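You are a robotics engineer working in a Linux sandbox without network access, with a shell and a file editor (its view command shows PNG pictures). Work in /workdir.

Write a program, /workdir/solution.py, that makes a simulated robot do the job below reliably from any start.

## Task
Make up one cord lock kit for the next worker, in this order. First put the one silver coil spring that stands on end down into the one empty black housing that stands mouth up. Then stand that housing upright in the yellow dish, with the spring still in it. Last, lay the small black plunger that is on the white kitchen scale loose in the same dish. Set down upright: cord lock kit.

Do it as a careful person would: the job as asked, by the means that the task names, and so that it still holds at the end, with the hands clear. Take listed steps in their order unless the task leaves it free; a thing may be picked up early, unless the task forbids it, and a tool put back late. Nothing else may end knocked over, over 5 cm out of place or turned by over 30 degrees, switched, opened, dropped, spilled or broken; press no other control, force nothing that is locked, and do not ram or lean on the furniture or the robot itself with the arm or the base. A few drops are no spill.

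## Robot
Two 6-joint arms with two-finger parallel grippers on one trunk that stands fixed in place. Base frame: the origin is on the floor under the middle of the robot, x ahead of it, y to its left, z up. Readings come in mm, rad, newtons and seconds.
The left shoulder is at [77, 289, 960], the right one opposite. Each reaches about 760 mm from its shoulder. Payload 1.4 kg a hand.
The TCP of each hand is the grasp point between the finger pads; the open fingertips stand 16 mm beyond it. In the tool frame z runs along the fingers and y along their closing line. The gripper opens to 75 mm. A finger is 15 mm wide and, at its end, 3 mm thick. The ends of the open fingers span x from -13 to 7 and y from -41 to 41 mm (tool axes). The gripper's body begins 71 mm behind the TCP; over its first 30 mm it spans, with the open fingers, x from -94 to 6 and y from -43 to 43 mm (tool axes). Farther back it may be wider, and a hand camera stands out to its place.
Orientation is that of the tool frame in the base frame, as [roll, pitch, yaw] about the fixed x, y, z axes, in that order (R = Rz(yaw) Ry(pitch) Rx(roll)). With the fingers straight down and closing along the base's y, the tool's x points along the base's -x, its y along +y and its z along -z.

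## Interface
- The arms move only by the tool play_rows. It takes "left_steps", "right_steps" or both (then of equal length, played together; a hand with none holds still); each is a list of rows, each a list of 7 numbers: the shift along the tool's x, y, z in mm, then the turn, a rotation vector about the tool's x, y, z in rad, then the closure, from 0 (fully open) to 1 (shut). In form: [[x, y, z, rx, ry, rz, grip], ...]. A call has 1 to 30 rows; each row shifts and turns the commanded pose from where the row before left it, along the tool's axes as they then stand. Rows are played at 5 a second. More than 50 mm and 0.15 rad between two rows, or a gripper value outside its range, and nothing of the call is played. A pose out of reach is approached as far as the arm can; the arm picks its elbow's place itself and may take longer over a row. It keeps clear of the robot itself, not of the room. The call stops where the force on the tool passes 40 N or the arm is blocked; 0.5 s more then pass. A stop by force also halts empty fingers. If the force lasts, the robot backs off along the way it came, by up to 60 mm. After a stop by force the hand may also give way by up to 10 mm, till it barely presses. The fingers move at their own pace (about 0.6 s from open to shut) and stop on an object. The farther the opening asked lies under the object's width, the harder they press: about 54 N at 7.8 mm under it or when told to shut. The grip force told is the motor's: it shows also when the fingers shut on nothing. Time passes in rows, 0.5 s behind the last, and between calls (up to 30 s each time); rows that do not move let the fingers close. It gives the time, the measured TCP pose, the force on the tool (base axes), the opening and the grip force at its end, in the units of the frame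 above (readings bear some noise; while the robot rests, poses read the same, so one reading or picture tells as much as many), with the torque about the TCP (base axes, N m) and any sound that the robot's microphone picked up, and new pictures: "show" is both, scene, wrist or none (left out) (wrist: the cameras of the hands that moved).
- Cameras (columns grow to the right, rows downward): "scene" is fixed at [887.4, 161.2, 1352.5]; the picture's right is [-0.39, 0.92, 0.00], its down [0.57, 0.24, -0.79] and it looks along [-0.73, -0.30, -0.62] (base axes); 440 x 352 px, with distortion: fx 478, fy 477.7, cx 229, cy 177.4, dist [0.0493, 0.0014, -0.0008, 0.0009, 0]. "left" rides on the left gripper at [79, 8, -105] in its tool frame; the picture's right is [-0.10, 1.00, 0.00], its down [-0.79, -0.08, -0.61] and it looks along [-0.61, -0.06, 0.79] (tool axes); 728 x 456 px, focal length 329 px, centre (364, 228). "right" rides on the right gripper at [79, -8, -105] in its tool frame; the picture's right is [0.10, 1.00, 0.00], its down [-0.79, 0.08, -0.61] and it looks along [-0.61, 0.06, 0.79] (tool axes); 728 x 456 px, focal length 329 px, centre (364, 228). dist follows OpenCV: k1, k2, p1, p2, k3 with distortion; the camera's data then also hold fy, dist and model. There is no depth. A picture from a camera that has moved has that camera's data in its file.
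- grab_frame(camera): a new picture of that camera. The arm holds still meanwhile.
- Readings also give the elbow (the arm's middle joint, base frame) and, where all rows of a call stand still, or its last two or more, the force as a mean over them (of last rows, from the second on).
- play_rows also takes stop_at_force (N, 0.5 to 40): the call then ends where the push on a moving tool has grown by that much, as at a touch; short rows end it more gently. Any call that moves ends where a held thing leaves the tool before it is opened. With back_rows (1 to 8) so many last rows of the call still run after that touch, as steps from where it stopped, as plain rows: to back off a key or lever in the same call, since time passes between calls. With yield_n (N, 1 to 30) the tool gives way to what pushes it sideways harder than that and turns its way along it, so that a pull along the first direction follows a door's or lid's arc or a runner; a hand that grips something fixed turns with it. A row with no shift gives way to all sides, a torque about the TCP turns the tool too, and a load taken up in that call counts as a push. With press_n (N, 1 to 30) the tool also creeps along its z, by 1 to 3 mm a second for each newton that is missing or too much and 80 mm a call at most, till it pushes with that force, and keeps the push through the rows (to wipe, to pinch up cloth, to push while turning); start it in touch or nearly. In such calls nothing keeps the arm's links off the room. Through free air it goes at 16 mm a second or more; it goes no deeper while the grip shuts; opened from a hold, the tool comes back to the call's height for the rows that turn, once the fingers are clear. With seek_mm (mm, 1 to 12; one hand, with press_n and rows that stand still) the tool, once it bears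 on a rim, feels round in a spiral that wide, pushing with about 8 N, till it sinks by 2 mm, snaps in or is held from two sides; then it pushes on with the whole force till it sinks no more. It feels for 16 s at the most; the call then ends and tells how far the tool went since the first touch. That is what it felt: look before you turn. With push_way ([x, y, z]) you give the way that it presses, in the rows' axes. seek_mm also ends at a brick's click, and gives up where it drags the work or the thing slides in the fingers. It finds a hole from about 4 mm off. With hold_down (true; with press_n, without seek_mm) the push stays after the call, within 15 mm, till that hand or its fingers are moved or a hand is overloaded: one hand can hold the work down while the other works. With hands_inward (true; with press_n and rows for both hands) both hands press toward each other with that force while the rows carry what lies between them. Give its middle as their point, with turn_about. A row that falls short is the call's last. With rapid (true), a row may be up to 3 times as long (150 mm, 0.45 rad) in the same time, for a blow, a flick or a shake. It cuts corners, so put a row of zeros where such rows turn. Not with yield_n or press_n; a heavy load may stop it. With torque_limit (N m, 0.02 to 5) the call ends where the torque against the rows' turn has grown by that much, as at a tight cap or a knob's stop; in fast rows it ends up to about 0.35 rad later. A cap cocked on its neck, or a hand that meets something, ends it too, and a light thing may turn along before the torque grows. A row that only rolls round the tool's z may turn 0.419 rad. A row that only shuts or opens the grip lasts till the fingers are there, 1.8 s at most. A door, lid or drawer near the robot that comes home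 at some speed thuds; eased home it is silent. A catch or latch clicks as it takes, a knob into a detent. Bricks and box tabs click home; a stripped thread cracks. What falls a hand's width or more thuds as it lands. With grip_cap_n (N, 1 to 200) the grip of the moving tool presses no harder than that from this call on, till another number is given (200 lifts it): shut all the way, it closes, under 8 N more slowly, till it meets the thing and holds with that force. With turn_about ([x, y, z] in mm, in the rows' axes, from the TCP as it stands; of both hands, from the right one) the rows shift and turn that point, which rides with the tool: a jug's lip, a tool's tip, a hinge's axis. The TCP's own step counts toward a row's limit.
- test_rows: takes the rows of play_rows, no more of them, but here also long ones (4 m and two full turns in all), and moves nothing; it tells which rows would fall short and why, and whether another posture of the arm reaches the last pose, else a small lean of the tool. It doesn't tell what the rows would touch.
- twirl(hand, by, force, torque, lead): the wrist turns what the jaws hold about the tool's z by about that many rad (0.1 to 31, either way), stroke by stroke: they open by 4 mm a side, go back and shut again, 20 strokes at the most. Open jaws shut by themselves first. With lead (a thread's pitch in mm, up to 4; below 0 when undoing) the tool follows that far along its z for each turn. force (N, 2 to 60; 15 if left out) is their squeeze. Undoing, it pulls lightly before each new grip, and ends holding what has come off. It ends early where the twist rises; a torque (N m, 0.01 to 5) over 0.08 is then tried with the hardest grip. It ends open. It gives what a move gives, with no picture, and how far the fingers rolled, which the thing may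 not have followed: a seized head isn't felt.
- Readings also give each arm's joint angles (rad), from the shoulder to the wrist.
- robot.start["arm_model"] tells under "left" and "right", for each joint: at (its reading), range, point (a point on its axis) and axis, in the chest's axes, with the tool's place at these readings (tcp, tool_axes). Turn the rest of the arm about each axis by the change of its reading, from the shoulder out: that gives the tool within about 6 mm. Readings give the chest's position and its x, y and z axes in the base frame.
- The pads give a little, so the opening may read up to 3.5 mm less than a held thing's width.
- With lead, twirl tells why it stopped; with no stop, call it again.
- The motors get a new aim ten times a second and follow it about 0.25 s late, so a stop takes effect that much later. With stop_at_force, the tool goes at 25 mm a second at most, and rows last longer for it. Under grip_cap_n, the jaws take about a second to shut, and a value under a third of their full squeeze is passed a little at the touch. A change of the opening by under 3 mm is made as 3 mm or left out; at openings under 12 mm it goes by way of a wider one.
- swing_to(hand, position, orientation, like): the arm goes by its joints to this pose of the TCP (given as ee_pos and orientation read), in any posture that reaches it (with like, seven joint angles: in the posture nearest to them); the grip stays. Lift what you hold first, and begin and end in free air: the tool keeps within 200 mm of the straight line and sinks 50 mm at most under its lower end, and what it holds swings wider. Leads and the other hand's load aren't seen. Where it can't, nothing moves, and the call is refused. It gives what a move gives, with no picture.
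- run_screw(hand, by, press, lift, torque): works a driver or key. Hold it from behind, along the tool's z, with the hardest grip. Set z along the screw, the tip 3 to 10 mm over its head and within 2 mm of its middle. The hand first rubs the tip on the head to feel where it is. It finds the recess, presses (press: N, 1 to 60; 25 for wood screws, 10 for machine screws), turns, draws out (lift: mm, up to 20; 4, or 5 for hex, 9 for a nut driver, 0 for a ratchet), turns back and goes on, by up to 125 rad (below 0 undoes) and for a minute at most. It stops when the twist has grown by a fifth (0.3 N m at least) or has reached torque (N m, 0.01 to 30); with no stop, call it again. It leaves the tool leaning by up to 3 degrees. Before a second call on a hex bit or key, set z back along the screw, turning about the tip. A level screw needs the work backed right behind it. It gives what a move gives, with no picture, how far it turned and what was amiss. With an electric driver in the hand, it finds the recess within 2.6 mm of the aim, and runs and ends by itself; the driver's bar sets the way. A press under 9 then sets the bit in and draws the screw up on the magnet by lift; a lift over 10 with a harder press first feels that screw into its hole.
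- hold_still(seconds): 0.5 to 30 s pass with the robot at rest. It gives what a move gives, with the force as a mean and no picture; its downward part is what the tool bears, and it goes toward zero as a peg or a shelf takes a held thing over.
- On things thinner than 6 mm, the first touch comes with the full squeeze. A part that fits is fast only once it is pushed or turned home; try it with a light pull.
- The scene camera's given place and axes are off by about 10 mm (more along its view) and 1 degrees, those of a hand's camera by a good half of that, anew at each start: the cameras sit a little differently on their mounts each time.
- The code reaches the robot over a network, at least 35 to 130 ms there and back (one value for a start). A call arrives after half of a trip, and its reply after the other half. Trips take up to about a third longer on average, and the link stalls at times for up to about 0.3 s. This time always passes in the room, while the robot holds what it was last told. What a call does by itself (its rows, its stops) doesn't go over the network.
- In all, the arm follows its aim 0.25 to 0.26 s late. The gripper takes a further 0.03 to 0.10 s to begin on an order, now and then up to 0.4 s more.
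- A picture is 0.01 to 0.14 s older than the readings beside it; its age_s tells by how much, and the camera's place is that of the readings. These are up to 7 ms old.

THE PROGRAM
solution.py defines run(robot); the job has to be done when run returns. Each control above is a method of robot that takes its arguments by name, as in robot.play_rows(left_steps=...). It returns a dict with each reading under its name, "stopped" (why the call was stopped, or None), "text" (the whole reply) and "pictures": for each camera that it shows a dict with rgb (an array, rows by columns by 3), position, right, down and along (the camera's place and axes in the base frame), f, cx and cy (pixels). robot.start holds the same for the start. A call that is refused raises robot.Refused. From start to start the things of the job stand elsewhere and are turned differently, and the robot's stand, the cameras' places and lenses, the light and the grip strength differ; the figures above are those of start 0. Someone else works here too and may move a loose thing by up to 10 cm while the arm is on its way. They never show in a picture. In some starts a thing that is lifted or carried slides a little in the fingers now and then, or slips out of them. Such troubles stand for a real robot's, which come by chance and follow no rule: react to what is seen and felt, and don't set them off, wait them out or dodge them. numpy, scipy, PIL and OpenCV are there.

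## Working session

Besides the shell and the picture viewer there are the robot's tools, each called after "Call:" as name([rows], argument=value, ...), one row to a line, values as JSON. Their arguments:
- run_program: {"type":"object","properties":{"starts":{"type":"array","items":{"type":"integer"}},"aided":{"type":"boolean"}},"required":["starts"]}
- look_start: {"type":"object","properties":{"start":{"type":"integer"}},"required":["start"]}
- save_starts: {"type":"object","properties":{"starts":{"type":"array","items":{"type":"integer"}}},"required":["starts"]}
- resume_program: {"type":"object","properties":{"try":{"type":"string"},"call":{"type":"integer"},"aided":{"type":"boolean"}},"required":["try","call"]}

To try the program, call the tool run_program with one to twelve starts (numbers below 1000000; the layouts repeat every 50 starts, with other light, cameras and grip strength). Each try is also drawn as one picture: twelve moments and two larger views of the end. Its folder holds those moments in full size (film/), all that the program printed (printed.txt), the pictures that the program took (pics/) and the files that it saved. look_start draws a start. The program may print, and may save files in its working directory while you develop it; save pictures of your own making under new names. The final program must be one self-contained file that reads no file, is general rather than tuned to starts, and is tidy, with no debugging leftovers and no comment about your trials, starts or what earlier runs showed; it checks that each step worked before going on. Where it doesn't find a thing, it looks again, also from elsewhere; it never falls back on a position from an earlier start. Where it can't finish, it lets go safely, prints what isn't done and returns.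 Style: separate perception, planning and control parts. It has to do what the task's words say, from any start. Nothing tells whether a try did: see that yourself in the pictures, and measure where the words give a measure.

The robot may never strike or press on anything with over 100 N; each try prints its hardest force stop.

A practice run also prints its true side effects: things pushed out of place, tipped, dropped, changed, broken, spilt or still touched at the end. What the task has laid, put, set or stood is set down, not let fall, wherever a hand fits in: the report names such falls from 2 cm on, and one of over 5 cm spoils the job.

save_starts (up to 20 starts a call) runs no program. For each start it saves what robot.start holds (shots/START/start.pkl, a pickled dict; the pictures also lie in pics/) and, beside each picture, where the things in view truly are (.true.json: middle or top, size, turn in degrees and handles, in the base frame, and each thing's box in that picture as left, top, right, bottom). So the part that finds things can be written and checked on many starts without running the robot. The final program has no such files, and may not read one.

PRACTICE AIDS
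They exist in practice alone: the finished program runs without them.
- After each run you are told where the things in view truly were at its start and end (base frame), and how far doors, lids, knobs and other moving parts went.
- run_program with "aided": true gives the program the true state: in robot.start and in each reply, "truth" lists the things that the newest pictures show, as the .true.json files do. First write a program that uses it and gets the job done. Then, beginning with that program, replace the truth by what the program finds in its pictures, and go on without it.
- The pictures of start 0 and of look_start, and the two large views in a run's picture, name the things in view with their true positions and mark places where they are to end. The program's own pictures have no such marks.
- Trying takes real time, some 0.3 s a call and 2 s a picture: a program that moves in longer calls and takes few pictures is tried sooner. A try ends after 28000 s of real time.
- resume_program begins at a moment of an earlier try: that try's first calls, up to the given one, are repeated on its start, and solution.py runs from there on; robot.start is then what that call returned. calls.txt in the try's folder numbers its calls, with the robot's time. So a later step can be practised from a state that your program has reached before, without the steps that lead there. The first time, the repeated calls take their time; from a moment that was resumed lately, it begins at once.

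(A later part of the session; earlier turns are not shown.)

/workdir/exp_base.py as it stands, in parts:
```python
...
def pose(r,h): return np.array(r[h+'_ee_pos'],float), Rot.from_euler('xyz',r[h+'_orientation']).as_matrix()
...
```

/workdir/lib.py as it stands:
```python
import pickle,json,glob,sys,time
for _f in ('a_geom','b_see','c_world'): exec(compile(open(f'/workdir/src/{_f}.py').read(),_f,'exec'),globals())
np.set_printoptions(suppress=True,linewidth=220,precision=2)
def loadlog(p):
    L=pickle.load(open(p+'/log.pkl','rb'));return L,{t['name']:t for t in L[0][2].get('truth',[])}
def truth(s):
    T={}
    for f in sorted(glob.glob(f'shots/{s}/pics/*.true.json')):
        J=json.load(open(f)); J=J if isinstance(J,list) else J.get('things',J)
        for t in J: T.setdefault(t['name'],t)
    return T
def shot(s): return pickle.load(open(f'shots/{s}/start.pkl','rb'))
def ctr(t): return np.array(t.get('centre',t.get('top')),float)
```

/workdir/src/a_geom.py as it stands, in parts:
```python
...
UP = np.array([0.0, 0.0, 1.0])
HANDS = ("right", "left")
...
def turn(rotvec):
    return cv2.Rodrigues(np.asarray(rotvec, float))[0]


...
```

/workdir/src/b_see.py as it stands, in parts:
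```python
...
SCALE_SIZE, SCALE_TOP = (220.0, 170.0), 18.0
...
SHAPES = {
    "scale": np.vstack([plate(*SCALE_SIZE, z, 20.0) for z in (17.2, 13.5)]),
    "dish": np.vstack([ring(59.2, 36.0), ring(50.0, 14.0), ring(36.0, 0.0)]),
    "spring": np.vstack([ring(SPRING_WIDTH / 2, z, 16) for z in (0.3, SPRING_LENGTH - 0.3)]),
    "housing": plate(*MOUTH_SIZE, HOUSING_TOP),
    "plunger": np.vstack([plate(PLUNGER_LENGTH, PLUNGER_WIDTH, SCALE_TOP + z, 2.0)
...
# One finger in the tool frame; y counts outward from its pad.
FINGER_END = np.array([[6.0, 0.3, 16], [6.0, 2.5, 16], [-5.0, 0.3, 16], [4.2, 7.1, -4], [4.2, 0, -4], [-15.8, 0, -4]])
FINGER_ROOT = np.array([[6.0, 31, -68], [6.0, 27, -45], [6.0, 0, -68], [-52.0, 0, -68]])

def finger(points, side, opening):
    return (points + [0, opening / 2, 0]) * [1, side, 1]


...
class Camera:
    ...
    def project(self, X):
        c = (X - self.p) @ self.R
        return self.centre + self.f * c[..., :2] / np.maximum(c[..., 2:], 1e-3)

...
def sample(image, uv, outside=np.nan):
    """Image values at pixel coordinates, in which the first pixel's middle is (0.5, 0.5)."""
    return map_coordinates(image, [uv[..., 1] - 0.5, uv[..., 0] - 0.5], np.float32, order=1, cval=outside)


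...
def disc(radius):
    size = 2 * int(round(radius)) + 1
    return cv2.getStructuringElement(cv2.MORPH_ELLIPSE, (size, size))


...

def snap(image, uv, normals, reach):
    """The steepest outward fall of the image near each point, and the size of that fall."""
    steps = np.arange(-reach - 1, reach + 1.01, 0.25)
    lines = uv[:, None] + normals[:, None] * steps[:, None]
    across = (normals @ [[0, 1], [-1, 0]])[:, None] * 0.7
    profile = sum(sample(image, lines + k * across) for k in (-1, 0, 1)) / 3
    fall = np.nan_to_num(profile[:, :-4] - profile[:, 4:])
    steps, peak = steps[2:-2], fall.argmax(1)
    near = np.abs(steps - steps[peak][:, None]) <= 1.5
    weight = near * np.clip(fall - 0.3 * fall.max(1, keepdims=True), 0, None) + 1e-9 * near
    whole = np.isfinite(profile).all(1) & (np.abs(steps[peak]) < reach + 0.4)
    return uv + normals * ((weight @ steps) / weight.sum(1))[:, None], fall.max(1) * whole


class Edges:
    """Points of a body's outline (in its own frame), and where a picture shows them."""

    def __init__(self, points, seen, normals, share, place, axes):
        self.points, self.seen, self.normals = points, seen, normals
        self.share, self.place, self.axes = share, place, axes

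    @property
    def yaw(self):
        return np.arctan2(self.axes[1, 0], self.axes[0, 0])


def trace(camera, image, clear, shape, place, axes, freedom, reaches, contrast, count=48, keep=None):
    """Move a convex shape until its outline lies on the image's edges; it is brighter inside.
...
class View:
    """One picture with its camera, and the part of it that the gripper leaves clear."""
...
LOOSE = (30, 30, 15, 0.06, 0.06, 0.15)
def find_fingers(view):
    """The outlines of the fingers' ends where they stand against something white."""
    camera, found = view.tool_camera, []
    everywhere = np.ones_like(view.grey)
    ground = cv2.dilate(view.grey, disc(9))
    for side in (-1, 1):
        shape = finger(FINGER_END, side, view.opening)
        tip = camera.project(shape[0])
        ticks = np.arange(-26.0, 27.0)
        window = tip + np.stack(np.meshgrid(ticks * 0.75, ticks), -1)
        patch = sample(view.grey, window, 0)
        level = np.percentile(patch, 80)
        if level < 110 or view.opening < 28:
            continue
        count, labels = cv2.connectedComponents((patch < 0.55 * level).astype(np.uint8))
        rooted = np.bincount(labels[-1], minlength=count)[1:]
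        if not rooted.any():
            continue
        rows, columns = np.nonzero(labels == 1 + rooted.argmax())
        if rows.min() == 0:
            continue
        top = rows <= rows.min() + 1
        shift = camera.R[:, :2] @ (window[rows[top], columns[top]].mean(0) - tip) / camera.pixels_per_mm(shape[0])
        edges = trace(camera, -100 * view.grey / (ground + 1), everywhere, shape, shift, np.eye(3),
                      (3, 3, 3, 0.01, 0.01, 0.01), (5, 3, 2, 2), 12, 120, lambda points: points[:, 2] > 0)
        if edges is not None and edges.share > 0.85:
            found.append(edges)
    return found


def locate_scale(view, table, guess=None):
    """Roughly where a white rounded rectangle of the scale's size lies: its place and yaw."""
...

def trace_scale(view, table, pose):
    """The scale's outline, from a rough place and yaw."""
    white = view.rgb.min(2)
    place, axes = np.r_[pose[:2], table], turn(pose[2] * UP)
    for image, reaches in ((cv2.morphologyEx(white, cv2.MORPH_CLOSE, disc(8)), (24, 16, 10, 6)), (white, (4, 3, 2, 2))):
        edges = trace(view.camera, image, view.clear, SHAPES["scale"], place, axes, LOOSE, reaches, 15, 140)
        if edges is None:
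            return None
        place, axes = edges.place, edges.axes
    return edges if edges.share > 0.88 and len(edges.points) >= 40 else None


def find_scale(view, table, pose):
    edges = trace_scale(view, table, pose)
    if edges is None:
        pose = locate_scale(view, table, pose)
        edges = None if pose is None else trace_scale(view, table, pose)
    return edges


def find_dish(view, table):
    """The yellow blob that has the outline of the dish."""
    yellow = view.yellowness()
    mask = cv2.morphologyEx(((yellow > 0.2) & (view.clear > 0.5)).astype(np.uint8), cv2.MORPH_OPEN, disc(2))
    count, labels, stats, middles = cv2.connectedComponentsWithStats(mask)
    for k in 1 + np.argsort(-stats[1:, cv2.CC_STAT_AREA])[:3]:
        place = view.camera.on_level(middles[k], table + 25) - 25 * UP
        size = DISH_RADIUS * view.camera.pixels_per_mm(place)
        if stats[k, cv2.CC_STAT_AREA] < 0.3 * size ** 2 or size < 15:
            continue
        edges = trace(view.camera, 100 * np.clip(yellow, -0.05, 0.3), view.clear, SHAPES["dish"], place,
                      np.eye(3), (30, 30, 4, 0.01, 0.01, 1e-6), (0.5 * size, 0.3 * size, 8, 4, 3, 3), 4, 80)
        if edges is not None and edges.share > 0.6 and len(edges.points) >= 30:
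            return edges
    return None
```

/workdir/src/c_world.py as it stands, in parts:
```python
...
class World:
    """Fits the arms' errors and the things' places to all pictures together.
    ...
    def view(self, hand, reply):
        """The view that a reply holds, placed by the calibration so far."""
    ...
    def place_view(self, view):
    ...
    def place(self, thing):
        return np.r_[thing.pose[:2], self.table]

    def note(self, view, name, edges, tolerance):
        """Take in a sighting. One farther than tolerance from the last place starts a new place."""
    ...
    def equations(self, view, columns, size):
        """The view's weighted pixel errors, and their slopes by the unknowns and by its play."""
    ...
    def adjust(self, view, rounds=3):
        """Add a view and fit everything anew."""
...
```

```bash
cd /workdir && cat > t1.py <<'E'
exec(open('lib.py').read())
for s in (4,15,17,12,2,9):
    L,T=loadlog(f'runs/005_start{s}');W=World(L[0][2]);out=''
    t0=time.time();rough=locate_scale(View(L[0][2]['pictures']['scene']),750)
    for tag,st,r in L[1:]:
        if not r.get('pictures'): continue
        v=W.view(st['h'],r)
        if tag=='scale':
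            v.finger_edges=find_fingers(v);e=find_scale(v,W.table,W.things['scale'].pose if W.things else rough)
            out+=' %s%d:%s'%(st['h'][0],len(v.finger_edges),'-' if e is None else '%d/%.2f'%(len(e.points),e.share))
            if e: W.note(v,'scale',e,100)
            W.adjust(v,4)
    print(s,out,round(time.time()-t0,1))
    print('  scale',W.things['scale'].pose,T['kitchen scale']['centre'],'table',W.table)
    for h in HANDS: print('  ',h,W.errors[h][:6]*57.3,W.errors[h][7:11]*57.3,W.errors[h][12:15],W.errors[h][15:18]*57.3,W.errors[h][18].round(2))
    print('  play',np.array([np.abs(v.play/W.PLAY_SPREAD).max() for v in W.views]).round(1))
E
python t1.py
```

```text
4  r1:105/0.97 r1:- r1:121/0.98 r2:117/0.97 r2:125/1.00 r0:113/0.93 l1:89/0.94 l2:118/1.00 l1:122/0.99 l1:103/0.95 l2:120/1.00 l2:104/0.88 l0:111/0.93 1.6
  scale [394.85 202.11  -3.14] [400.0, 205.0, 759.0] table 749.2092852932286
   right [ 1.71 -0.67  2.25 -1.49  3.18 -0.01] [-0.04  0.05 -0.54  1.44] [5.73 3.12 2.45] [ 0.26 -0.84  0.32] -1.05
   left [-0.68 -2.82  0.89 -0.89 -1.03  7.98] [ 0.2   0.24  1.08 -0.16] [-3.73  0.5   4.49] [ 0.55 -0.5   0.48] -0.88
  play [1.2 0.  1.9 3.1 2.3 1.3 0.6 1.8 1.4 0.5 1.2 1.4 1.8]
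15  r0:103/1.00 r1:105/1.00 r0:125/0.98 r2:121/1.00 r2:109/1.00 r2:115/1.00 r0:119/1.00 l2:102/0.99 l2:102/0.93 l2:116/0.99 l2:118/1.00 l2:123/1.00 l0:99/0.90 1.4
  scale [539.98 -54.28   1.58] [550.0, -58.0, 759.0] table 744.1859977657697
   right [ 1.32  1.35 -0.41  1.2   1.81 -1.07] [-0.04  0.03 -0.08  0.85] [ 2.6  -2.14 10.97] [ 0.04 -0.08 -0.09] -0.83
   left [-1.1   2.88 -0.38  3.47  0.43  1.42] [-0.1  -0.07  0.14  0.17] [ 0.03 -1.11  2.21] [0.1  0.48 0.12] -1.01
  play [1.1 1.9 2.3 1.2 3.  2.5 1.7 1.4 1.9 1.3 1.1 1.5 0.6]
17  r2:101/0.96 r0:111/0.93 r2:119/1.00 r1:120/1.00 r2:121/1.00 r0:98/0.91 l2:80/0.95 l2:118/1.00 l1:119/1.00 l2:106/0.95 l2:119/1.00 l1:113/0.93 l0:104/0.94 1.4
  scale [468.46 214.78   0.02] [492.0, 200.0, 759.0] table 748.9324009106658
   right [ 3.    3.61 -0.55  2.26  2.93  0.  ] [-0.16 -0.18  0.35 -0.71] [-1.65  1.52  1.68] [ 0.26  0.19 -0.11] -0.68
   left [-0.68 -2.62  2.24  2.27  2.97  0.76] [0.12 0.26 0.38 0.54] [ 8.54 -0.51 -4.22] [0.62 0.46 0.02] -0.66
  play [1.6 5.2 2.6 4.4 1.9 1.8 1.4 1.8 2.3 1.  1.4 2.9 0.9]
12  r1:98/0.92 r1:104/1.00 r2:108/1.00 r2:106/0.98 r2:108/0.98 r2:114/1.00 r0:- l2:106/0.97 l2:110/1.00 l2:117/1.00 l2:105/1.00 l2:103/1.00 l2:- l0:102/0.90 1.5
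  scale [388.67  66.2    0.  ] [400.0, 60.0, 759.0] table 745.7649131188919
   right [ 0.25  0.82  0.03  0.98 -1.22 -1.43] [0.02 0.06 0.34 1.59] [-9.46 -1.07  5.46] [-0.01  0.06 -0.41] -1.08
   left [ 0.34 -0.36  0.45  1.08  1.43 -2.59] [0.04 0.2  0.13 1.05] [-3.08 -3.89  0.16] [-0.35 -0.18  0.39] -0.83
  play [1.2 1.2 3.1 2.3 1.7 1.7 0.4 0.9 3.4 2.1 2.3 0.  1.8]
2  r2:105/0.97 r1:117/0.99 r0:95/0.90 l1:94/0.99 l1:122/1.00 l1:125/0.99 l2:109/0.96 l2:118/0.99 l2:- l0:- 1.2
  scale [447.18 267.81  -0.  ] [450.0, 267.0, 759.0] table 746.5700499611836
   right [ 0.78  2.06 -0.46  0.62  3.72  0.51] [-0.02 -0.11  0.65  0.15] [-8.46  2.14 -0.21] [-0.14  0.68  0.22] -0.52
   left [-0.69 -2.27  0.94 -1.93 -1.55  0.16] [0.14 0.25 0.93 0.63] [ 3.06  5.73 -2.08] [0.75 0.13 0.39] -0.68
  play [0.9 1.4 1.5 0.6 1.1 1.1 0.5 1.  0. ]
9  r1:106/0.95 r1:124/0.99 r0:128/1.00 r0:- l2:90/0.98 l2:113/0.99 l1:120/1.00 l2:103/0.97 l2:117/0.99 l2:116/0.95 l0:99/0.91 1.2
  scale [562.29 173.87   0.02] [571.0, 150.0, 759.0] table 752.8245036474012
   right [ 2.98  1.27 -1.28 -0.94  0.94 -2.78] [-0.04 -0.12  0.4  -0.21] [-0.87  1.39 -3.96] [0.13 1.31 0.84] -0.13
   left [-2.68 -1.01  2.85  3.68  0.4  -2.58] [ 0.08 -0.44 -0.58 -0.49] [-3.36 -3.5   4.63] [0.17 0.41 0.4 ] -0.8
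  play [1.8 1.6 1.1 0.7 4.6 3.2 1.  1.4 5.7 2.5]
```

```bash
cd /workdir && cat > t3.py <<'E'
exec(open('lib.py').read())
import matplotlib; matplotlib.use('Agg'); import matplotlib.pyplot as plt
fig,ax=plt.subplots(3,4,figsize=(19,12));ax=ax.ravel();i=0
for s in (4,15,17):
    L,T=loadlog(f'runs/005_start{s}');W=World(L[0][2]);out=''
    rough=locate_scale(View(L[0][2]['pictures']['scene']),750)
    for tag,st,r in L[1:]:
        if not r.get('pictures') or tag!='scale': continue
        v=W.view(st['h'],r)
        v.finger_edges=find_fingers(v);e=find_scale(v,W.table,W.things['scale'].pose if W.things else rough)
        if e: W.note(v,'scale',e,100)
        W.adjust(v,4)
    for h in HANDS:
      for v in W.views:
        if v.hand!=h: continue
        W.place_view(v)
        for e in v.finger_edges:
            d=((e.seen-v.tool_camera.project(e.points))*e.normals).sum(1)
            outer=(np.abs(e.points[:,1])-v.opening/2>1)
            ax[i].plot((16-e.points[:,2]+(6-e.points[:,0])*~outer)*np.where(outer,1,-1),d,'.',color='r' if e.points[0,1]>0 else 'b',ms=3)
        for t,e in v.sightings:
            X=W.place(t)+e.points@turn(t.pose[2]*UP).T
            d=((e.seen-v.camera.project(X))*e.normals).sum(1)
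            ax[i+1].scatter(np.degrees(np.arctan2(e.normals[:,1],e.normals[:,0])),d,c=e.points[:,2],s=4,vmin=12,vmax=20)
      ax[i].grid();ax[i+1].grid();ax[i].set_title(f'{s} {h} finger');ax[i].set_ylim(-2,2);ax[i+1].set_ylim(-3,2);i+=2
plt.tight_layout();plt.savefig('m.png',dpi=80)
E
python t3.py
```

```text
Traceback (most recent call last):
  File "/workdir/t3.py", line 2, in <module>
    import matplotlib; matplotlib.use('Agg'); import matplotlib.pyplot as plt
    ^^^^^^^^^^^^^^^^^
ModuleNotFoundError: No module named 'matplotlib'
```

View /workdir/m.png

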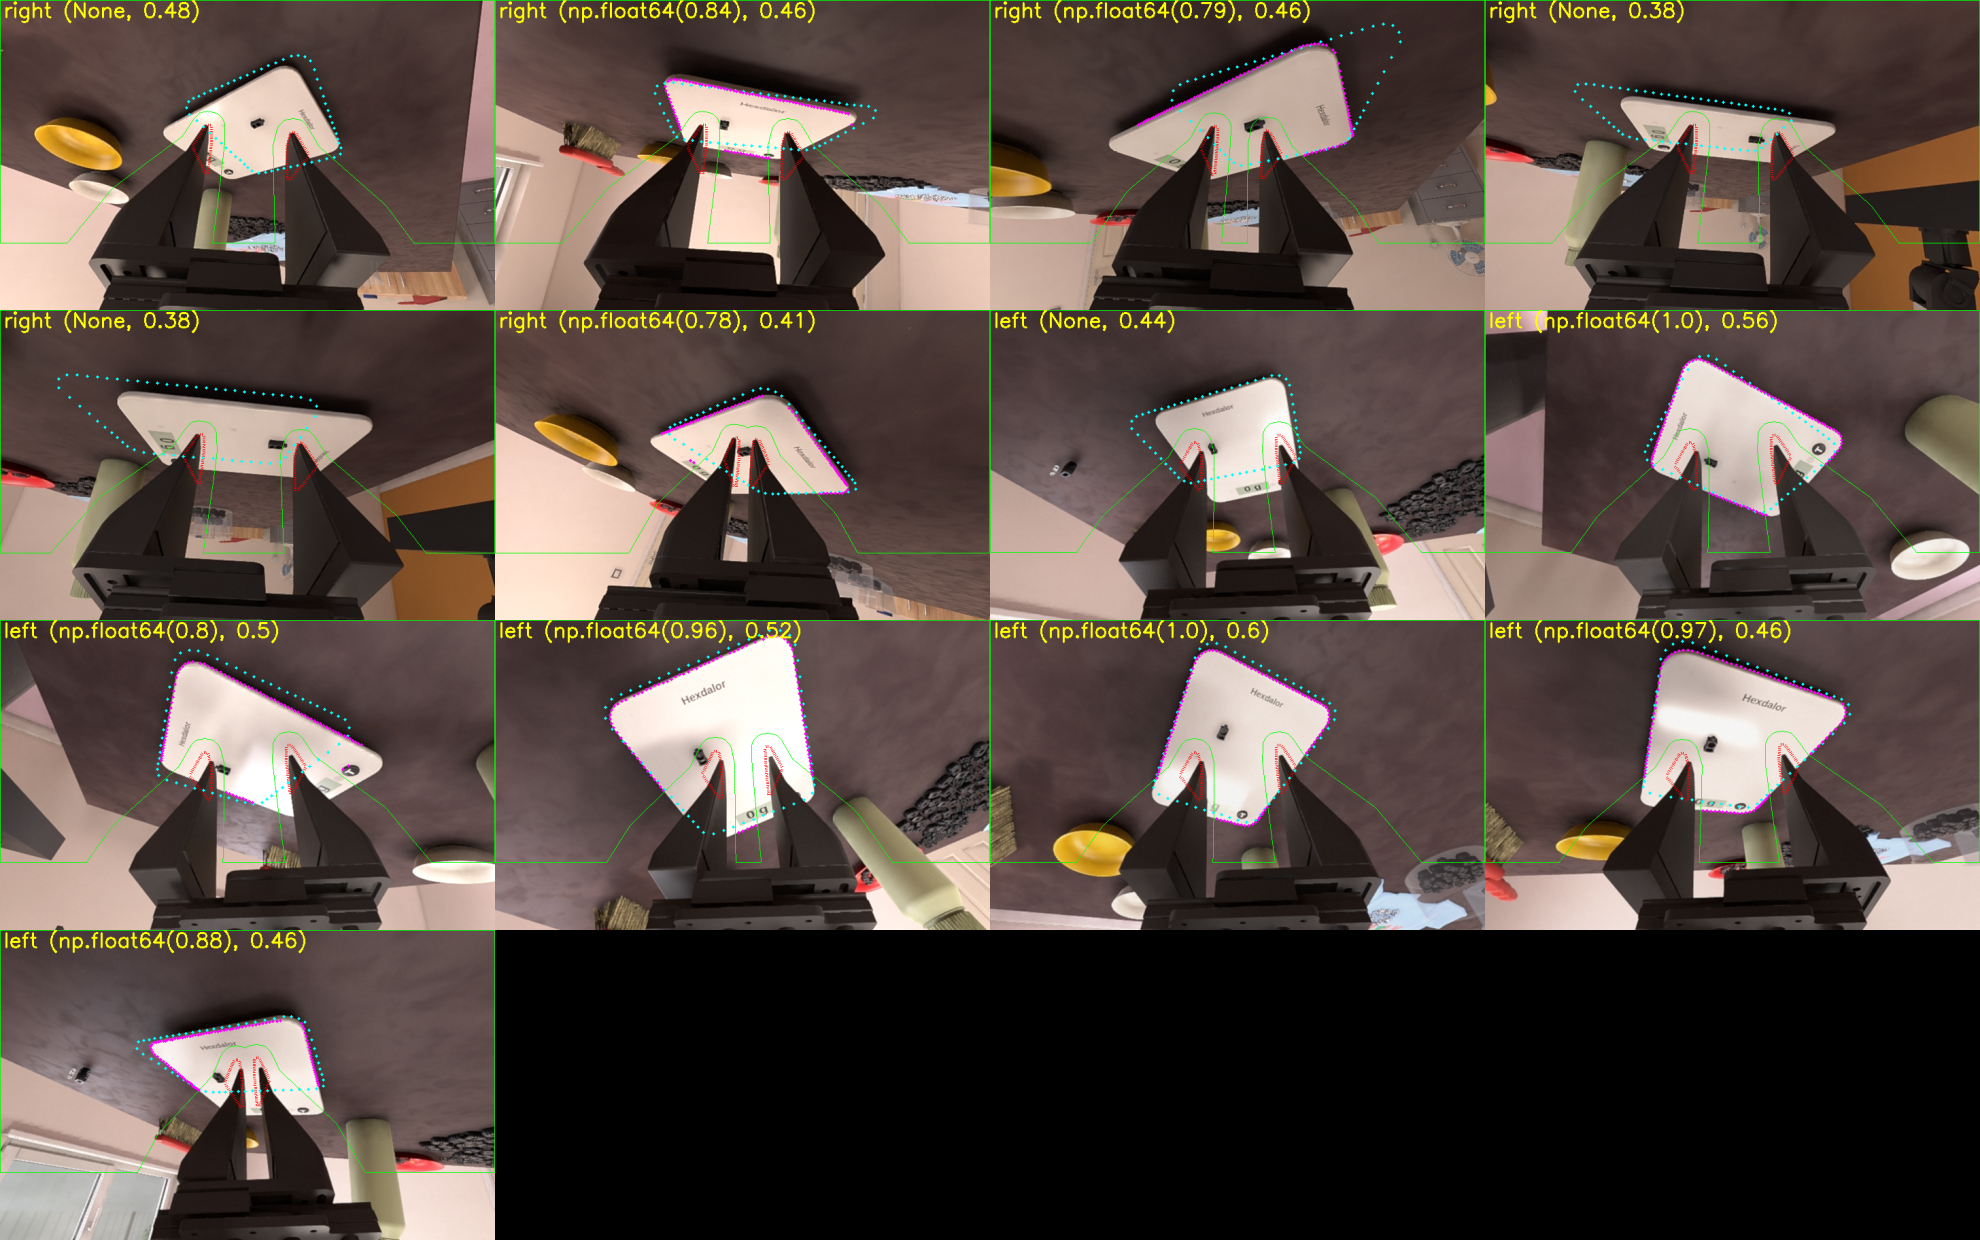

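```bash
cd /workdir && rm m.png; cat >> lib.py <<'E'
class Plot:
    def __init__(s,xl,yl,title='',w=400,h=260,gx=None,gy=None):
        s.xl,s.yl,s.w,s.h=xl,yl,w,h;s.im=np.full((h,w,3),255,np.uint8)
        for g,l,ax in((gx,xl,0),(gy,yl,1)):
            if g:
                for t in np.arange(np.ceil(l[0]/g)*g,l[1],g):
                    a,b=(s.px(t,yl[0]),s.px(t,yl[1])) if ax==0 else (s.px(xl[0],t),s.px(xl[1],t))
                    cv2.line(s.im,a,b,(0,0,0) if abs(t)<1e-9 else (220,220,220),1);cv2.putText(s.im,'%g'%round(t,3),(a[0]+2,a[1]-2),0,.35,(90,90,90),1)
        cv2.putText(s.im,title,(30,14),0,.5,(0,0,0),1);cv2.rectangle(s.im,(0,0),(w-1,h-1),(0,0,0))
    def px(s,x,y): return int((x-s.xl[0])/(s.xl[1]-s.xl[0])*s.w),int((s.yl[1]-y)/(s.yl[1]-s.yl[0])*s.h)
    def dots(s,x,y,c=(255,0,0)):
        for a,b in zip(x,y): cv2.circle(s.im,s.px(a,b),1,c,-1)
def sheet(ims,n,out='m.png'):
    ims=[getattr(i,'im',i) for i in ims]
    while len(ims)%n: ims.append(0*ims[0])
    cv2.imwrite(out,np.vstack([np.hstack(ims[i:i+n]) for i in range(0,len(ims),n)]))
def zoom(v,u,w=36,k=3,gam=.6,marks=(),text=''):
    x0,y0=int(u[0])-w,int(u[1])-w
    a=cv2.copyMakeBorder(v.rgb,300,300,300,300,0)[max(y0+300,0):,max(x0+300,0):][:2*w,:2*w]
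    if a.shape[:2]!=(2*w,2*w): a=np.zeros((2*w,2*w,3))
    im=cv2.resize((255*(a[:,:,::-1]/255.)**gam).astype(np.uint8),None,fx=k,fy=k,interpolation=cv2.INTER_CUBIC)
    for uv,c in marks:
        for p in np.atleast_2d(uv): cv2.circle(im,tuple(np.round((p-[x0,y0])*k*8-4).astype(int)),6,c,-1,shift=3)
    cv2.putText(im,text,(2,12),0,.45,(0,255,255),1)
    return im
E
cat > t3.py <<'E'
exec(open('lib.py').read())
P=[];Z=[]
for s in (4,15):
    L,T=loadlog(f'runs/005_start{s}');W=World(L[0][2]);out=''
    rough=locate_scale(View(L[0][2]['pictures']['scene']),750)
    for tag,st,r in L[1:]:
        if not r.get('pictures') or tag!='scale': continue
        v=W.view(st['h'],r)
        v.finger_edges=find_fingers(v);e=find_scale(v,W.table,W.things['scale'].pose if W.things else rough)
        if e: W.note(v,'scale',e,100)
        W.adjust(v,4)
    for h in HANDS:
      a=Plot((-30,18),(-2,2),f'{s} {h} finger',gx=10,gy=1);b=Plot((-180,180),(-3,2),'scale',gx=90,gy=1);P+=[a,b];n=0
      for v in W.views:
        if v.hand!=h: continue
        W.place_view(v)
        for e in v.finger_edges:
            d=((e.seen-v.tool_camera.project(e.points))*e.normals).sum(1)
            outer=(np.abs(e.points[:,1])-v.opening/2>1)
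            a.dots((16-e.points[:,2]+(6-e.points[:,0])*~outer)*np.where(outer,1,-1),d,(0,0,255) if e.points[0,1]>0 else (255,0,0))
        for t,e in v.sightings:
            X=W.place(t)+e.points@turn(t.pose[2]*UP).T
            d=((e.seen-v.camera.project(X))*e.normals).sum(1);lo=e.points[:,2]<15
            an=np.degrees(np.arctan2(e.normals[:,1],e.normals[:,0]));b.dots(an[lo],d[lo],(0,0,255));b.dots(an[~lo],d[~lo]);n+=1
            if n==3: Z.append(cv2.resize(zoom(v,e.seen[e.seen[:,1].argmin()]+[0,15],40,5,.8,[(e.seen,(0,0,255)),(v.camera.project(X),(0,255,0))]),(400,400)))
cv2.imwrite('m.png',np.vstack([np.hstack([p.im for p in P[:4]]),np.hstack([p.im for p in P[4:]]),np.hstack(Z)]))
E
python t3.py
```

```text
(no output)
```

View /workdir/m.png

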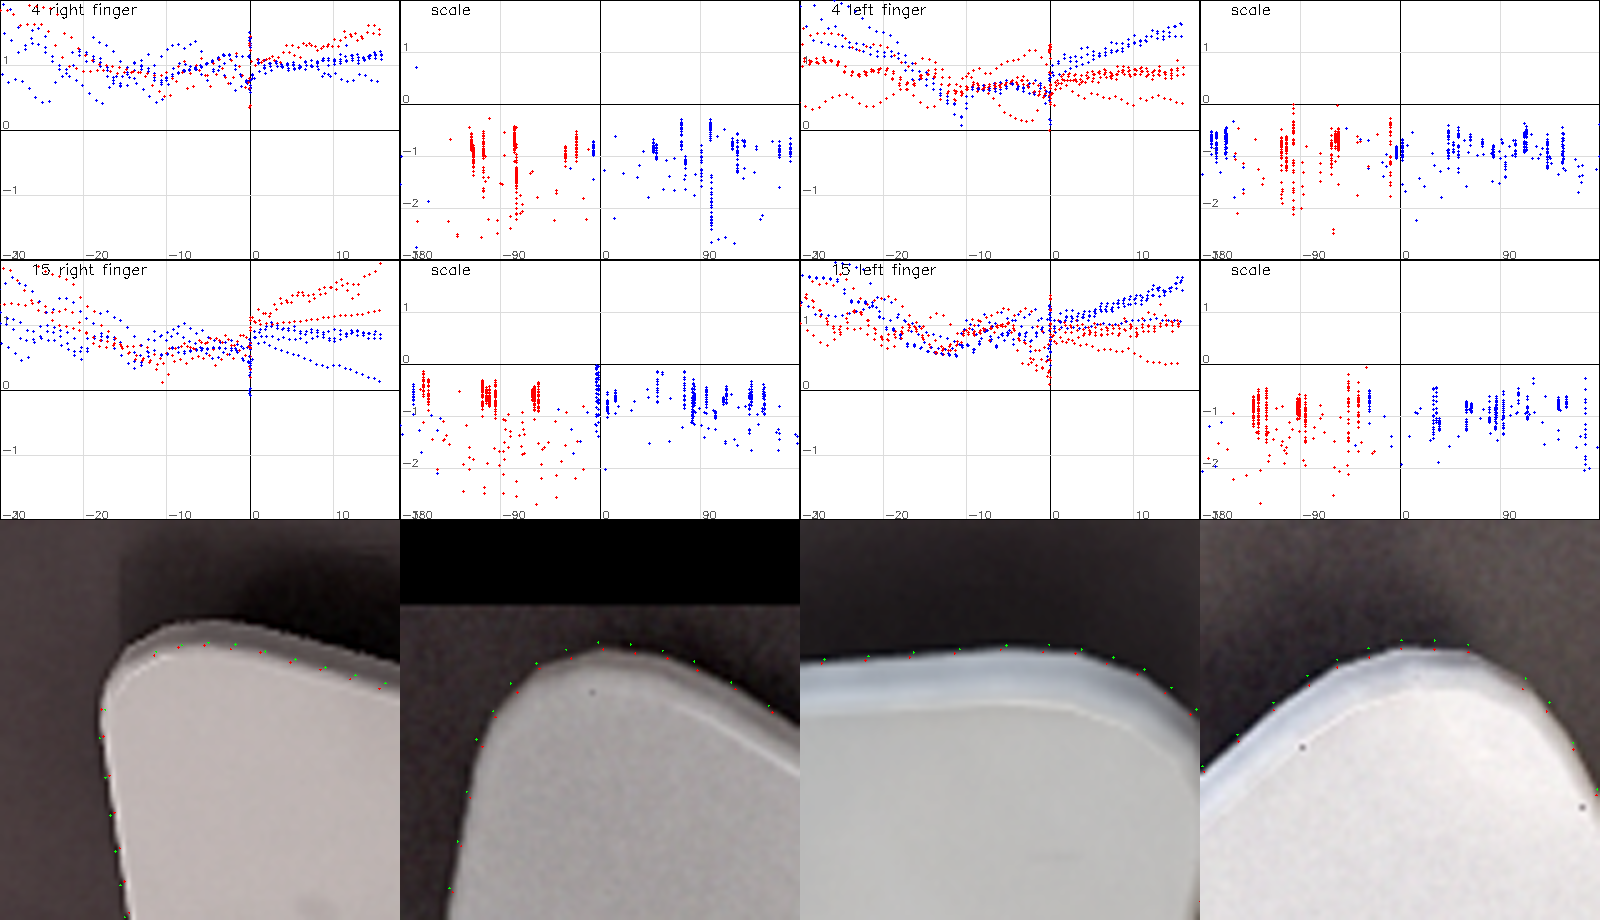

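```bash
cd /workdir && rm m.png; python - <<'E'
s=open('src/b_see.py').read()
a=s.index('def snap');b=s.index('class Edges')
s=s[:a]+'''def snap(image, uv, normals, reach):
    """Where the image falls outward by the largest share near each point, and the size of that fall."""
    steps = np.arange(-reach - 2, reach + 2.01, 0.25)
    lines = uv[:, None] + normals[:, None] * steps[:, None]
    across = (normals @ [[0, 1], [-1, 0]])[:, None] * 0.7
    profile = sum(sample(image, lines + k * across) for k in (-1, 0, 1)) / 3
    fall = np.nan_to_num(profile[:, :-4] - profile[:, 4:])
    steps = steps[2:-2]
    share = fall / (np.nan_to_num(profile[:, 2:-2]) + 15) * (np.abs(steps) <= reach)
    near = np.abs(steps - steps[share.argmax(1)][:, None]) <= 1.0
    peak = (fall * near).argmax(1)
    height = fall[np.arange(len(uv)), peak]
    weight = (np.abs(steps - steps[peak][:, None]) <= 1.25) * (np.clip(fall - 0.4 * height[:, None], 0, None) + 1e-9)
    return uv + normals * ((weight @ steps) / weight.sum(1))[:, None], height * np.isfinite(profile).all(1)


'''+s[b:]
s=s.replace("-100 * view.grey / (ground + 1)","400 - 100 * view.grey / (ground + 1)").replace("100 * np.clip(yellow, -0.05, 0.3)","100 + 100 * np.clip(yellow, -0.05, 0.3)")
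s=s.replace('''    for image, reaches in ((cv2.morphologyEx(white, cv2.MORPH_CLOSE, disc(8)), (24, 16, 10, 6)), (white, (4, 3, 2, 2))):
        edges = trace(view.camera, image, view.clear, SHAPES["scale"], place, axes, LOOSE, reaches, 15, 140)''','''    unmarked = cv2.morphologyEx(white, cv2.MORPH_CLOSE, disc(8))
    for image, reaches, keep in ((unmarked, (24, 16, 10, 8), None), (white, (8, 6, 3, 2, 2), along_scale_side)):
        edges = trace(view.camera, image, view.clear, SHAPES["scale"], place, axes, LOOSE, reaches, 8, 170, keep)''')
s=s.replace('''def trace_scale(''','''def along_scale_side(points):
    return (np.abs(points[:, :2]) < np.array(SCALE_SIZE) / 2 - 25).any(1)


def trace_scale(''')
s=s.replace("edges.share > 0.85:","edges.share > 0.75:")
open('src/b_see.py','w').write(s)
E
cat > fingfit2.py <<'E'
exec(open('lib.py').read())
from scipy.optimize import least_squares
D=[];cams={}
for run in [f'runs/005_start{s}' for s in (4,15,17,12,2,9)]:
  L,T=loadlog(run);W=World(L[0][2])
  for tag,st,r in L[1:]:
    if tag not in('scale','plunger') or not r.get('pictures'): continue
    v=W.view(st['h'],r)
    for e in find_fingers(v):
        if e.share>.9: D.append(((run,st['h']),np.sign(e.points[0,1]),v.opening,e.seen,e.place));cams[(run,st['h'])]=W.mounts[st['h']]
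print(len(D),len(cams));keys=list(cams)
def polydist(poly,c):
    a,b=poly[:-1],poly[1:];d=b-a
    t=np.clip(((c[:,None]-a)*d).sum(-1)/(d*d).sum(-1),0,1)
    e=c[:,None]-a-t[...,None]*d;k=np.linalg.norm(e,axis=-1).argmin(1)
    ee=e[np.arange(len(c)),k]
    return np.linalg.norm(ee,axis=1)*np.sign(d[k,0]*ee[:,1]-d[k,1]*ee[:,0])
def model(m): return np.array([[6+m[5],m[1],-4],[6,m[0],16],[6,m[6],16],[m[2],m[6],16],[m[3],m[6]+m[4],-4]])
def res(x,show=False):
    out=[];m=x[:7];C=x[7:].reshape(-1,7)
    for key,side,o,c,_ in D:
        e=C[keys.index(key)];p,R=cams[key]
        cam=Camera(p+e[:3],turn(e[3:6])@R,328.6,np.array([364,228.]))
        d=polydist(cam.project(finger(model(m),side,o)),c)*side-e[6]
        out.append(d/.15/np.sqrt(len(c)/4))
    if show: print('rms px',np.percentile([o.std()*.15*np.sqrt(len(o)/4) for o in out],[10,50,90]),np.percentile([o.mean()*.15*np.sqrt(len(o)/4) for o in out],[10,50,90]))
    return np.concatenate(out+[(C/[5,5,5,.008,.008,.008,.15]).ravel(),[m[4]/1,m[5]/3,m[6]/1]])
x=np.r_[2.5,7,-5.5,-15,0,0,0,np.zeros(7*len(keys))]
for i,k in enumerate(keys): x[7+7*i:10+7*i]=-np.median([d[4] for d in D if d[0]==k],0)
r=least_squares(res,x,max_nfev=25);res(r.x,True)
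print(model(r.x[:7]));C=r.x[7:].reshape(-1,7);C[:,3:6]*=57.3;print(C.mean(0),C.std(0))
E
python fingfit2.py
```

```text
86 12
rms px [0.11 0.15 0.18] [-0.06  0.    0.06]
[[  6.36   6.19  -4.  ]
 [  6.     2.83  16.  ]
 [  6.     0.18  16.  ]
 [ -4.88   0.18  16.  ]
 [-22.37   0.12  -4.  ]]
[-0.24 -0.14  1.31  0.13 -0.05  0.08 -0.01] [4.74 2.71 3.99 0.26 0.24 0.24 0.11]
```

```bash
cd /workdir && python - <<'E'
s=open('src/b_see.py').read()
a=s.index('FINGER_END =');b=s.index('FINGER_ROOT =')
s=s[:a]+'''FINGER_END = np.array([[6.0, 0.15, 16], [6.0, 2.83, 16], [-4.9, 0.15, 16],
                       [6.3, 6.2, -4], [6.3, 0.15, -4], [-22.4, 0.15, -4]])
'''+s[b:]
s=s.replace("edges.share > 0.75:","edges.share > 0.85:")
open('src/b_see.py','w').write(s)
E
cat > t4.py <<'E'
exec(open('lib.py').read())
WS=[]
for run in [f'runs/005_start{s}' for s in (4,15,17,12,2,9)]:
    L,T=loadlog(run);W=World(L[0][2]);out=''
    rough=locate_scale(View(L[0][2]['pictures']['scene']),750)
    for tag,st,r in L[1:]:
        if not r.get('pictures') or tag not in('scale','plunger'): continue
        v=W.view(st['h'],r)
        v.finger_edges=find_fingers(v);e=find_scale(v,W.table,W.things['scale'].pose if W.things else rough)
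        out+=' %s%d:%s'%(st['h'][0],len(v.finger_edges),'-' if e is None else '%.2f'%(e.share))
        if e: W.note(v,'scale',e,100);e.p0=e.points.copy()
        W.adjust(v,4);v.rgb=v.grey=v.clear=None
    print(out);WS.append(W)
    print('  table',round(W.table,1),[W.errors[h][18].round(2) for h in HANDS],'play',np.array([np.abs(v.play/W.PLAY_SPREAD).max() for v in W.views]).round(1))
def cost(W):
    cols={'right':1,'left':20};cols[W.things['scale']]=39
    c=[(W.equations(v,cols,42)[0]**2).sum()+((v.play/W.PLAY_SPREAD)**2).sum() for v in W.views]
    return sum(c)+sum(((W.errors[h]/W.ARM_SPREAD)**2).sum() for h in HANDS)
for zl,zh,ds in [(13.5,17.2,0),(12.5,17.2,0),(11.5,17.2,0),(10.5,17.2,0),(12.5,16.2,0),(11.5,16.2,0),(12.5,17.2,-.5),(11.5,17.2,-.5),(11.5,17.2,-1),(12.5,18,-1),(11.5,18,-1)]:
    cs=[]
    for W in WS:
        for v in W.views:
            for t,e in v.sightings:
                e.points=e.p0.copy();e.points[:,2]=np.where(e.p0[:,2]<15,zl,zh)
                e.points[:,:2]+=ds*np.sign(e.p0[:,:2])*(np.abs(e.p0[:,:2])>[109,84])
        v=W.views.pop();W.adjust(v,4);cs.append(cost(W))
    print(zl,zh,ds,np.round(cs),round(sum(cs)),np.round([W.table for W in WS],1),np.mean([W.errors[h][18] for W in WS for h in HANDS]).round(2))
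E
python t4.py
```

```text
 r1:1.00 r1:1.00 r1:1.00 r2:1.00 r2:1.00 r0:1.00 r0:0.99 r0:1.00 r0:0.99 r0:0.99 r0:1.00 l1:1.00 l1:1.00 l1:1.00 l1:0.98 l2:1.00 l2:1.00 l0:1.00 l0:0.98 l0:0.98 l0:0.97 l0:0.99 l0:1.00
  table 749.9 [np.float64(-0.12), np.float64(0.03)] play [1.1 1.1 0.5 1.4 0.9 0.8 1.1 0.8 1.5 1.2 2.3 0.5 1.7 1.3 0.7 0.7 0.8 1.3 0.6 0.7 1.4 1.  1.3]
 r0:1.00 r1:1.00 r0:1.00 r2:1.00 r2:1.00 r2:1.00 r0:1.00 r0:0.99 r0:1.00 r0:0.90 r0:1.00 r0:1.00 l1:1.00 l2:1.00 l2:1.00 l2:1.00 l1:1.00 l0:1.00 l0:0.98 l0:0.93 l0:1.00 l0:0.97 l0:1.00
  table 748.1 [np.float64(-0.08), np.float64(-0.11)] play [0.7 1.6 2.  1.  2.3 1.9 1.2 0.7 1.3 1.  1.5 0.9 0.7 2.2 0.9 1.7 0.5 1.2 0.5 0.9 1.1 1.3 1.1]
 r2:1.00 r1:1.00 r2:1.00 r2:1.00 r2:1.00 r0:1.00 l2:1.00 l2:1.00 l2:1.00 l2:1.00 l1:1.00 l1:1.00 l0:0.95 l0:1.00 l0:1.00 l0:0.99 l0:0.99 l0:0.91
  table 752.1 [np.float64(-0.01), np.float64(0.14)] play [1.2 3.5 1.4 2.4 0.9 1.3 0.9 1.9 1.8 0.9 0.9 1.5 1.2 0.8 0.6 1.7 1.5 1.3]
 r1:1.00 r2:1.00 r2:1.00 r2:1.00 r2:1.00 r2:1.00 r0:1.00 r0:1.00 r0:1.00 r0:1.00 r0:0.99 r0:0.99 l1:1.00 l2:1.00 l2:1.00 l2:1.00 l2:1.00 l2:1.00 l0:1.00 l0:0.99 l0:0.97 l0:1.00 l0:1.00 l0:1.00
  table 752.7 [np.float64(-0.07), np.float64(0.2)] play [1.5 1.6 3.  1.7 1.9 2.2 2.4 1.5 2.1 0.4 0.7 5.9 0.5 1.6 2.2 1.2 1.  1.8 1.8 0.9 0.7 1.8 1.8 3.1]
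 r1:1.00 r1:1.00 r0:1.00 l1:1.00 l1:1.00 l1:1.00 l2:1.00 l2:0.99 l2:1.00 l0:0.97 l0:1.00 l0:0.99 l0:0.98 l0:0.99 l0:0.97
  table 750.3 [np.float64(0.3), np.float64(0.06)] play [0.9 0.9 1.1 0.4 1.5 1.2 0.6 0.9 0.9 1.  0.5 0.7 1.2 1.3 0.4]
 r1:1.00 r0:1.00 r0:1.00 r0:1.00 l2:0.99 l2:1.00 l1:1.00 l2:1.00 l2:1.00 l1:1.00 l0:0.96 l0:0.99 l0:1.00 l0:0.98 l0:1.00 l0:0.90
  table 750.4 [np.float64(0.11), np.float64(0.25)] play [0.8 0.8 0.4 0.6 0.6 4.6 2.3 1.2 0.7 5.2 1.4 1.7 1.  1.3 1.4 1.2]
13.5 17.2 0 [253. 256. 287. 416. 115. 305.] 1633 [749.9 748.1 752.1 752.7 750.3 750.4] 0.06
12.5 17.2 0 [227. 215. 254. 404. 105. 289.] 1494 [750.4 749.1 752.2 753.4 750.7 751.1] 0.03
11.5 17.2 0 [230. 203. 240. 416. 109. 284.] 1482 [751.  750.1 752.2 754.1 751.1 751.7] 0.01
10.5 17.2 0 [261. 221. 245. 451. 128. 290.] 1597 [751.5 751.1 752.2 754.8 751.5 752.3] -0.02
12.5 16.2 0 [253. 256. 287. 416. 115. 305.] 1633 [750.9 749.1 753.1 753.6 751.3 751.4] 0.06
11.5 16.2 0 [227. 215. 254. 404. 105. 289.] 1494 [751.4 750.1 753.1 754.3 751.7 752. ] 0.03
12.5 17.2 -0.5 [246. 242. 295. 431. 118. 325.] 1656 [750.1 747.9 752.3 752.2 750.6 750.8] 0.06
11.5 17.2 -0.5 [236. 220. 268. 431. 111. 316.] 1581 [750.6 748.9 752.3 752.9 751.  751.5] 0.03
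11.5 17.2 -1 [267. 251. 324. 469. 137. 365.] 1813 [750.3 747.6 752.4 751.7 750.8 751.2] 0.06
12.5 18 -1 [269. 255. 330. 470. 140. 367.] 1831 [749.4 746.6 751.6 750.8 750.  750.4] 0.06
11.5 18 -1 [270. 248. 306. 476. 133. 363.] 1796 [749.9 747.7 751.7 751.5 750.4 751. ] 0.03
```

```bash
cd /workdir && sed -i 's/for z in (17.2, 13.5)/for z in (17.6, 12.3)/' src/b_see.py && cat > d3.py <<'E'
exec(open('lib.py').read())
ims=[]
for s in (4,15,17,12,2,9):
    L,T=loadlog(f'runs/005_start{s}')
    for tag,name,sel in(('housing','cord lock housing with spring',(0,2,3,4,-3)),('spring','coil spring',(0,2,4,-3))):
        E=[e for e in L[1:] if e[0]==tag]
        for i in sel:
            _,st,r=E[i];v=View(r['pictures'][st['h']]);u=v.camera.project(ctr(T[name]))
            ims.append(zoom(v,u,50,2,.6,text=f'{s} {st["h"][0]}'))
sheet(ims,9)
E
python d3.py
```

```text
(no output)
```

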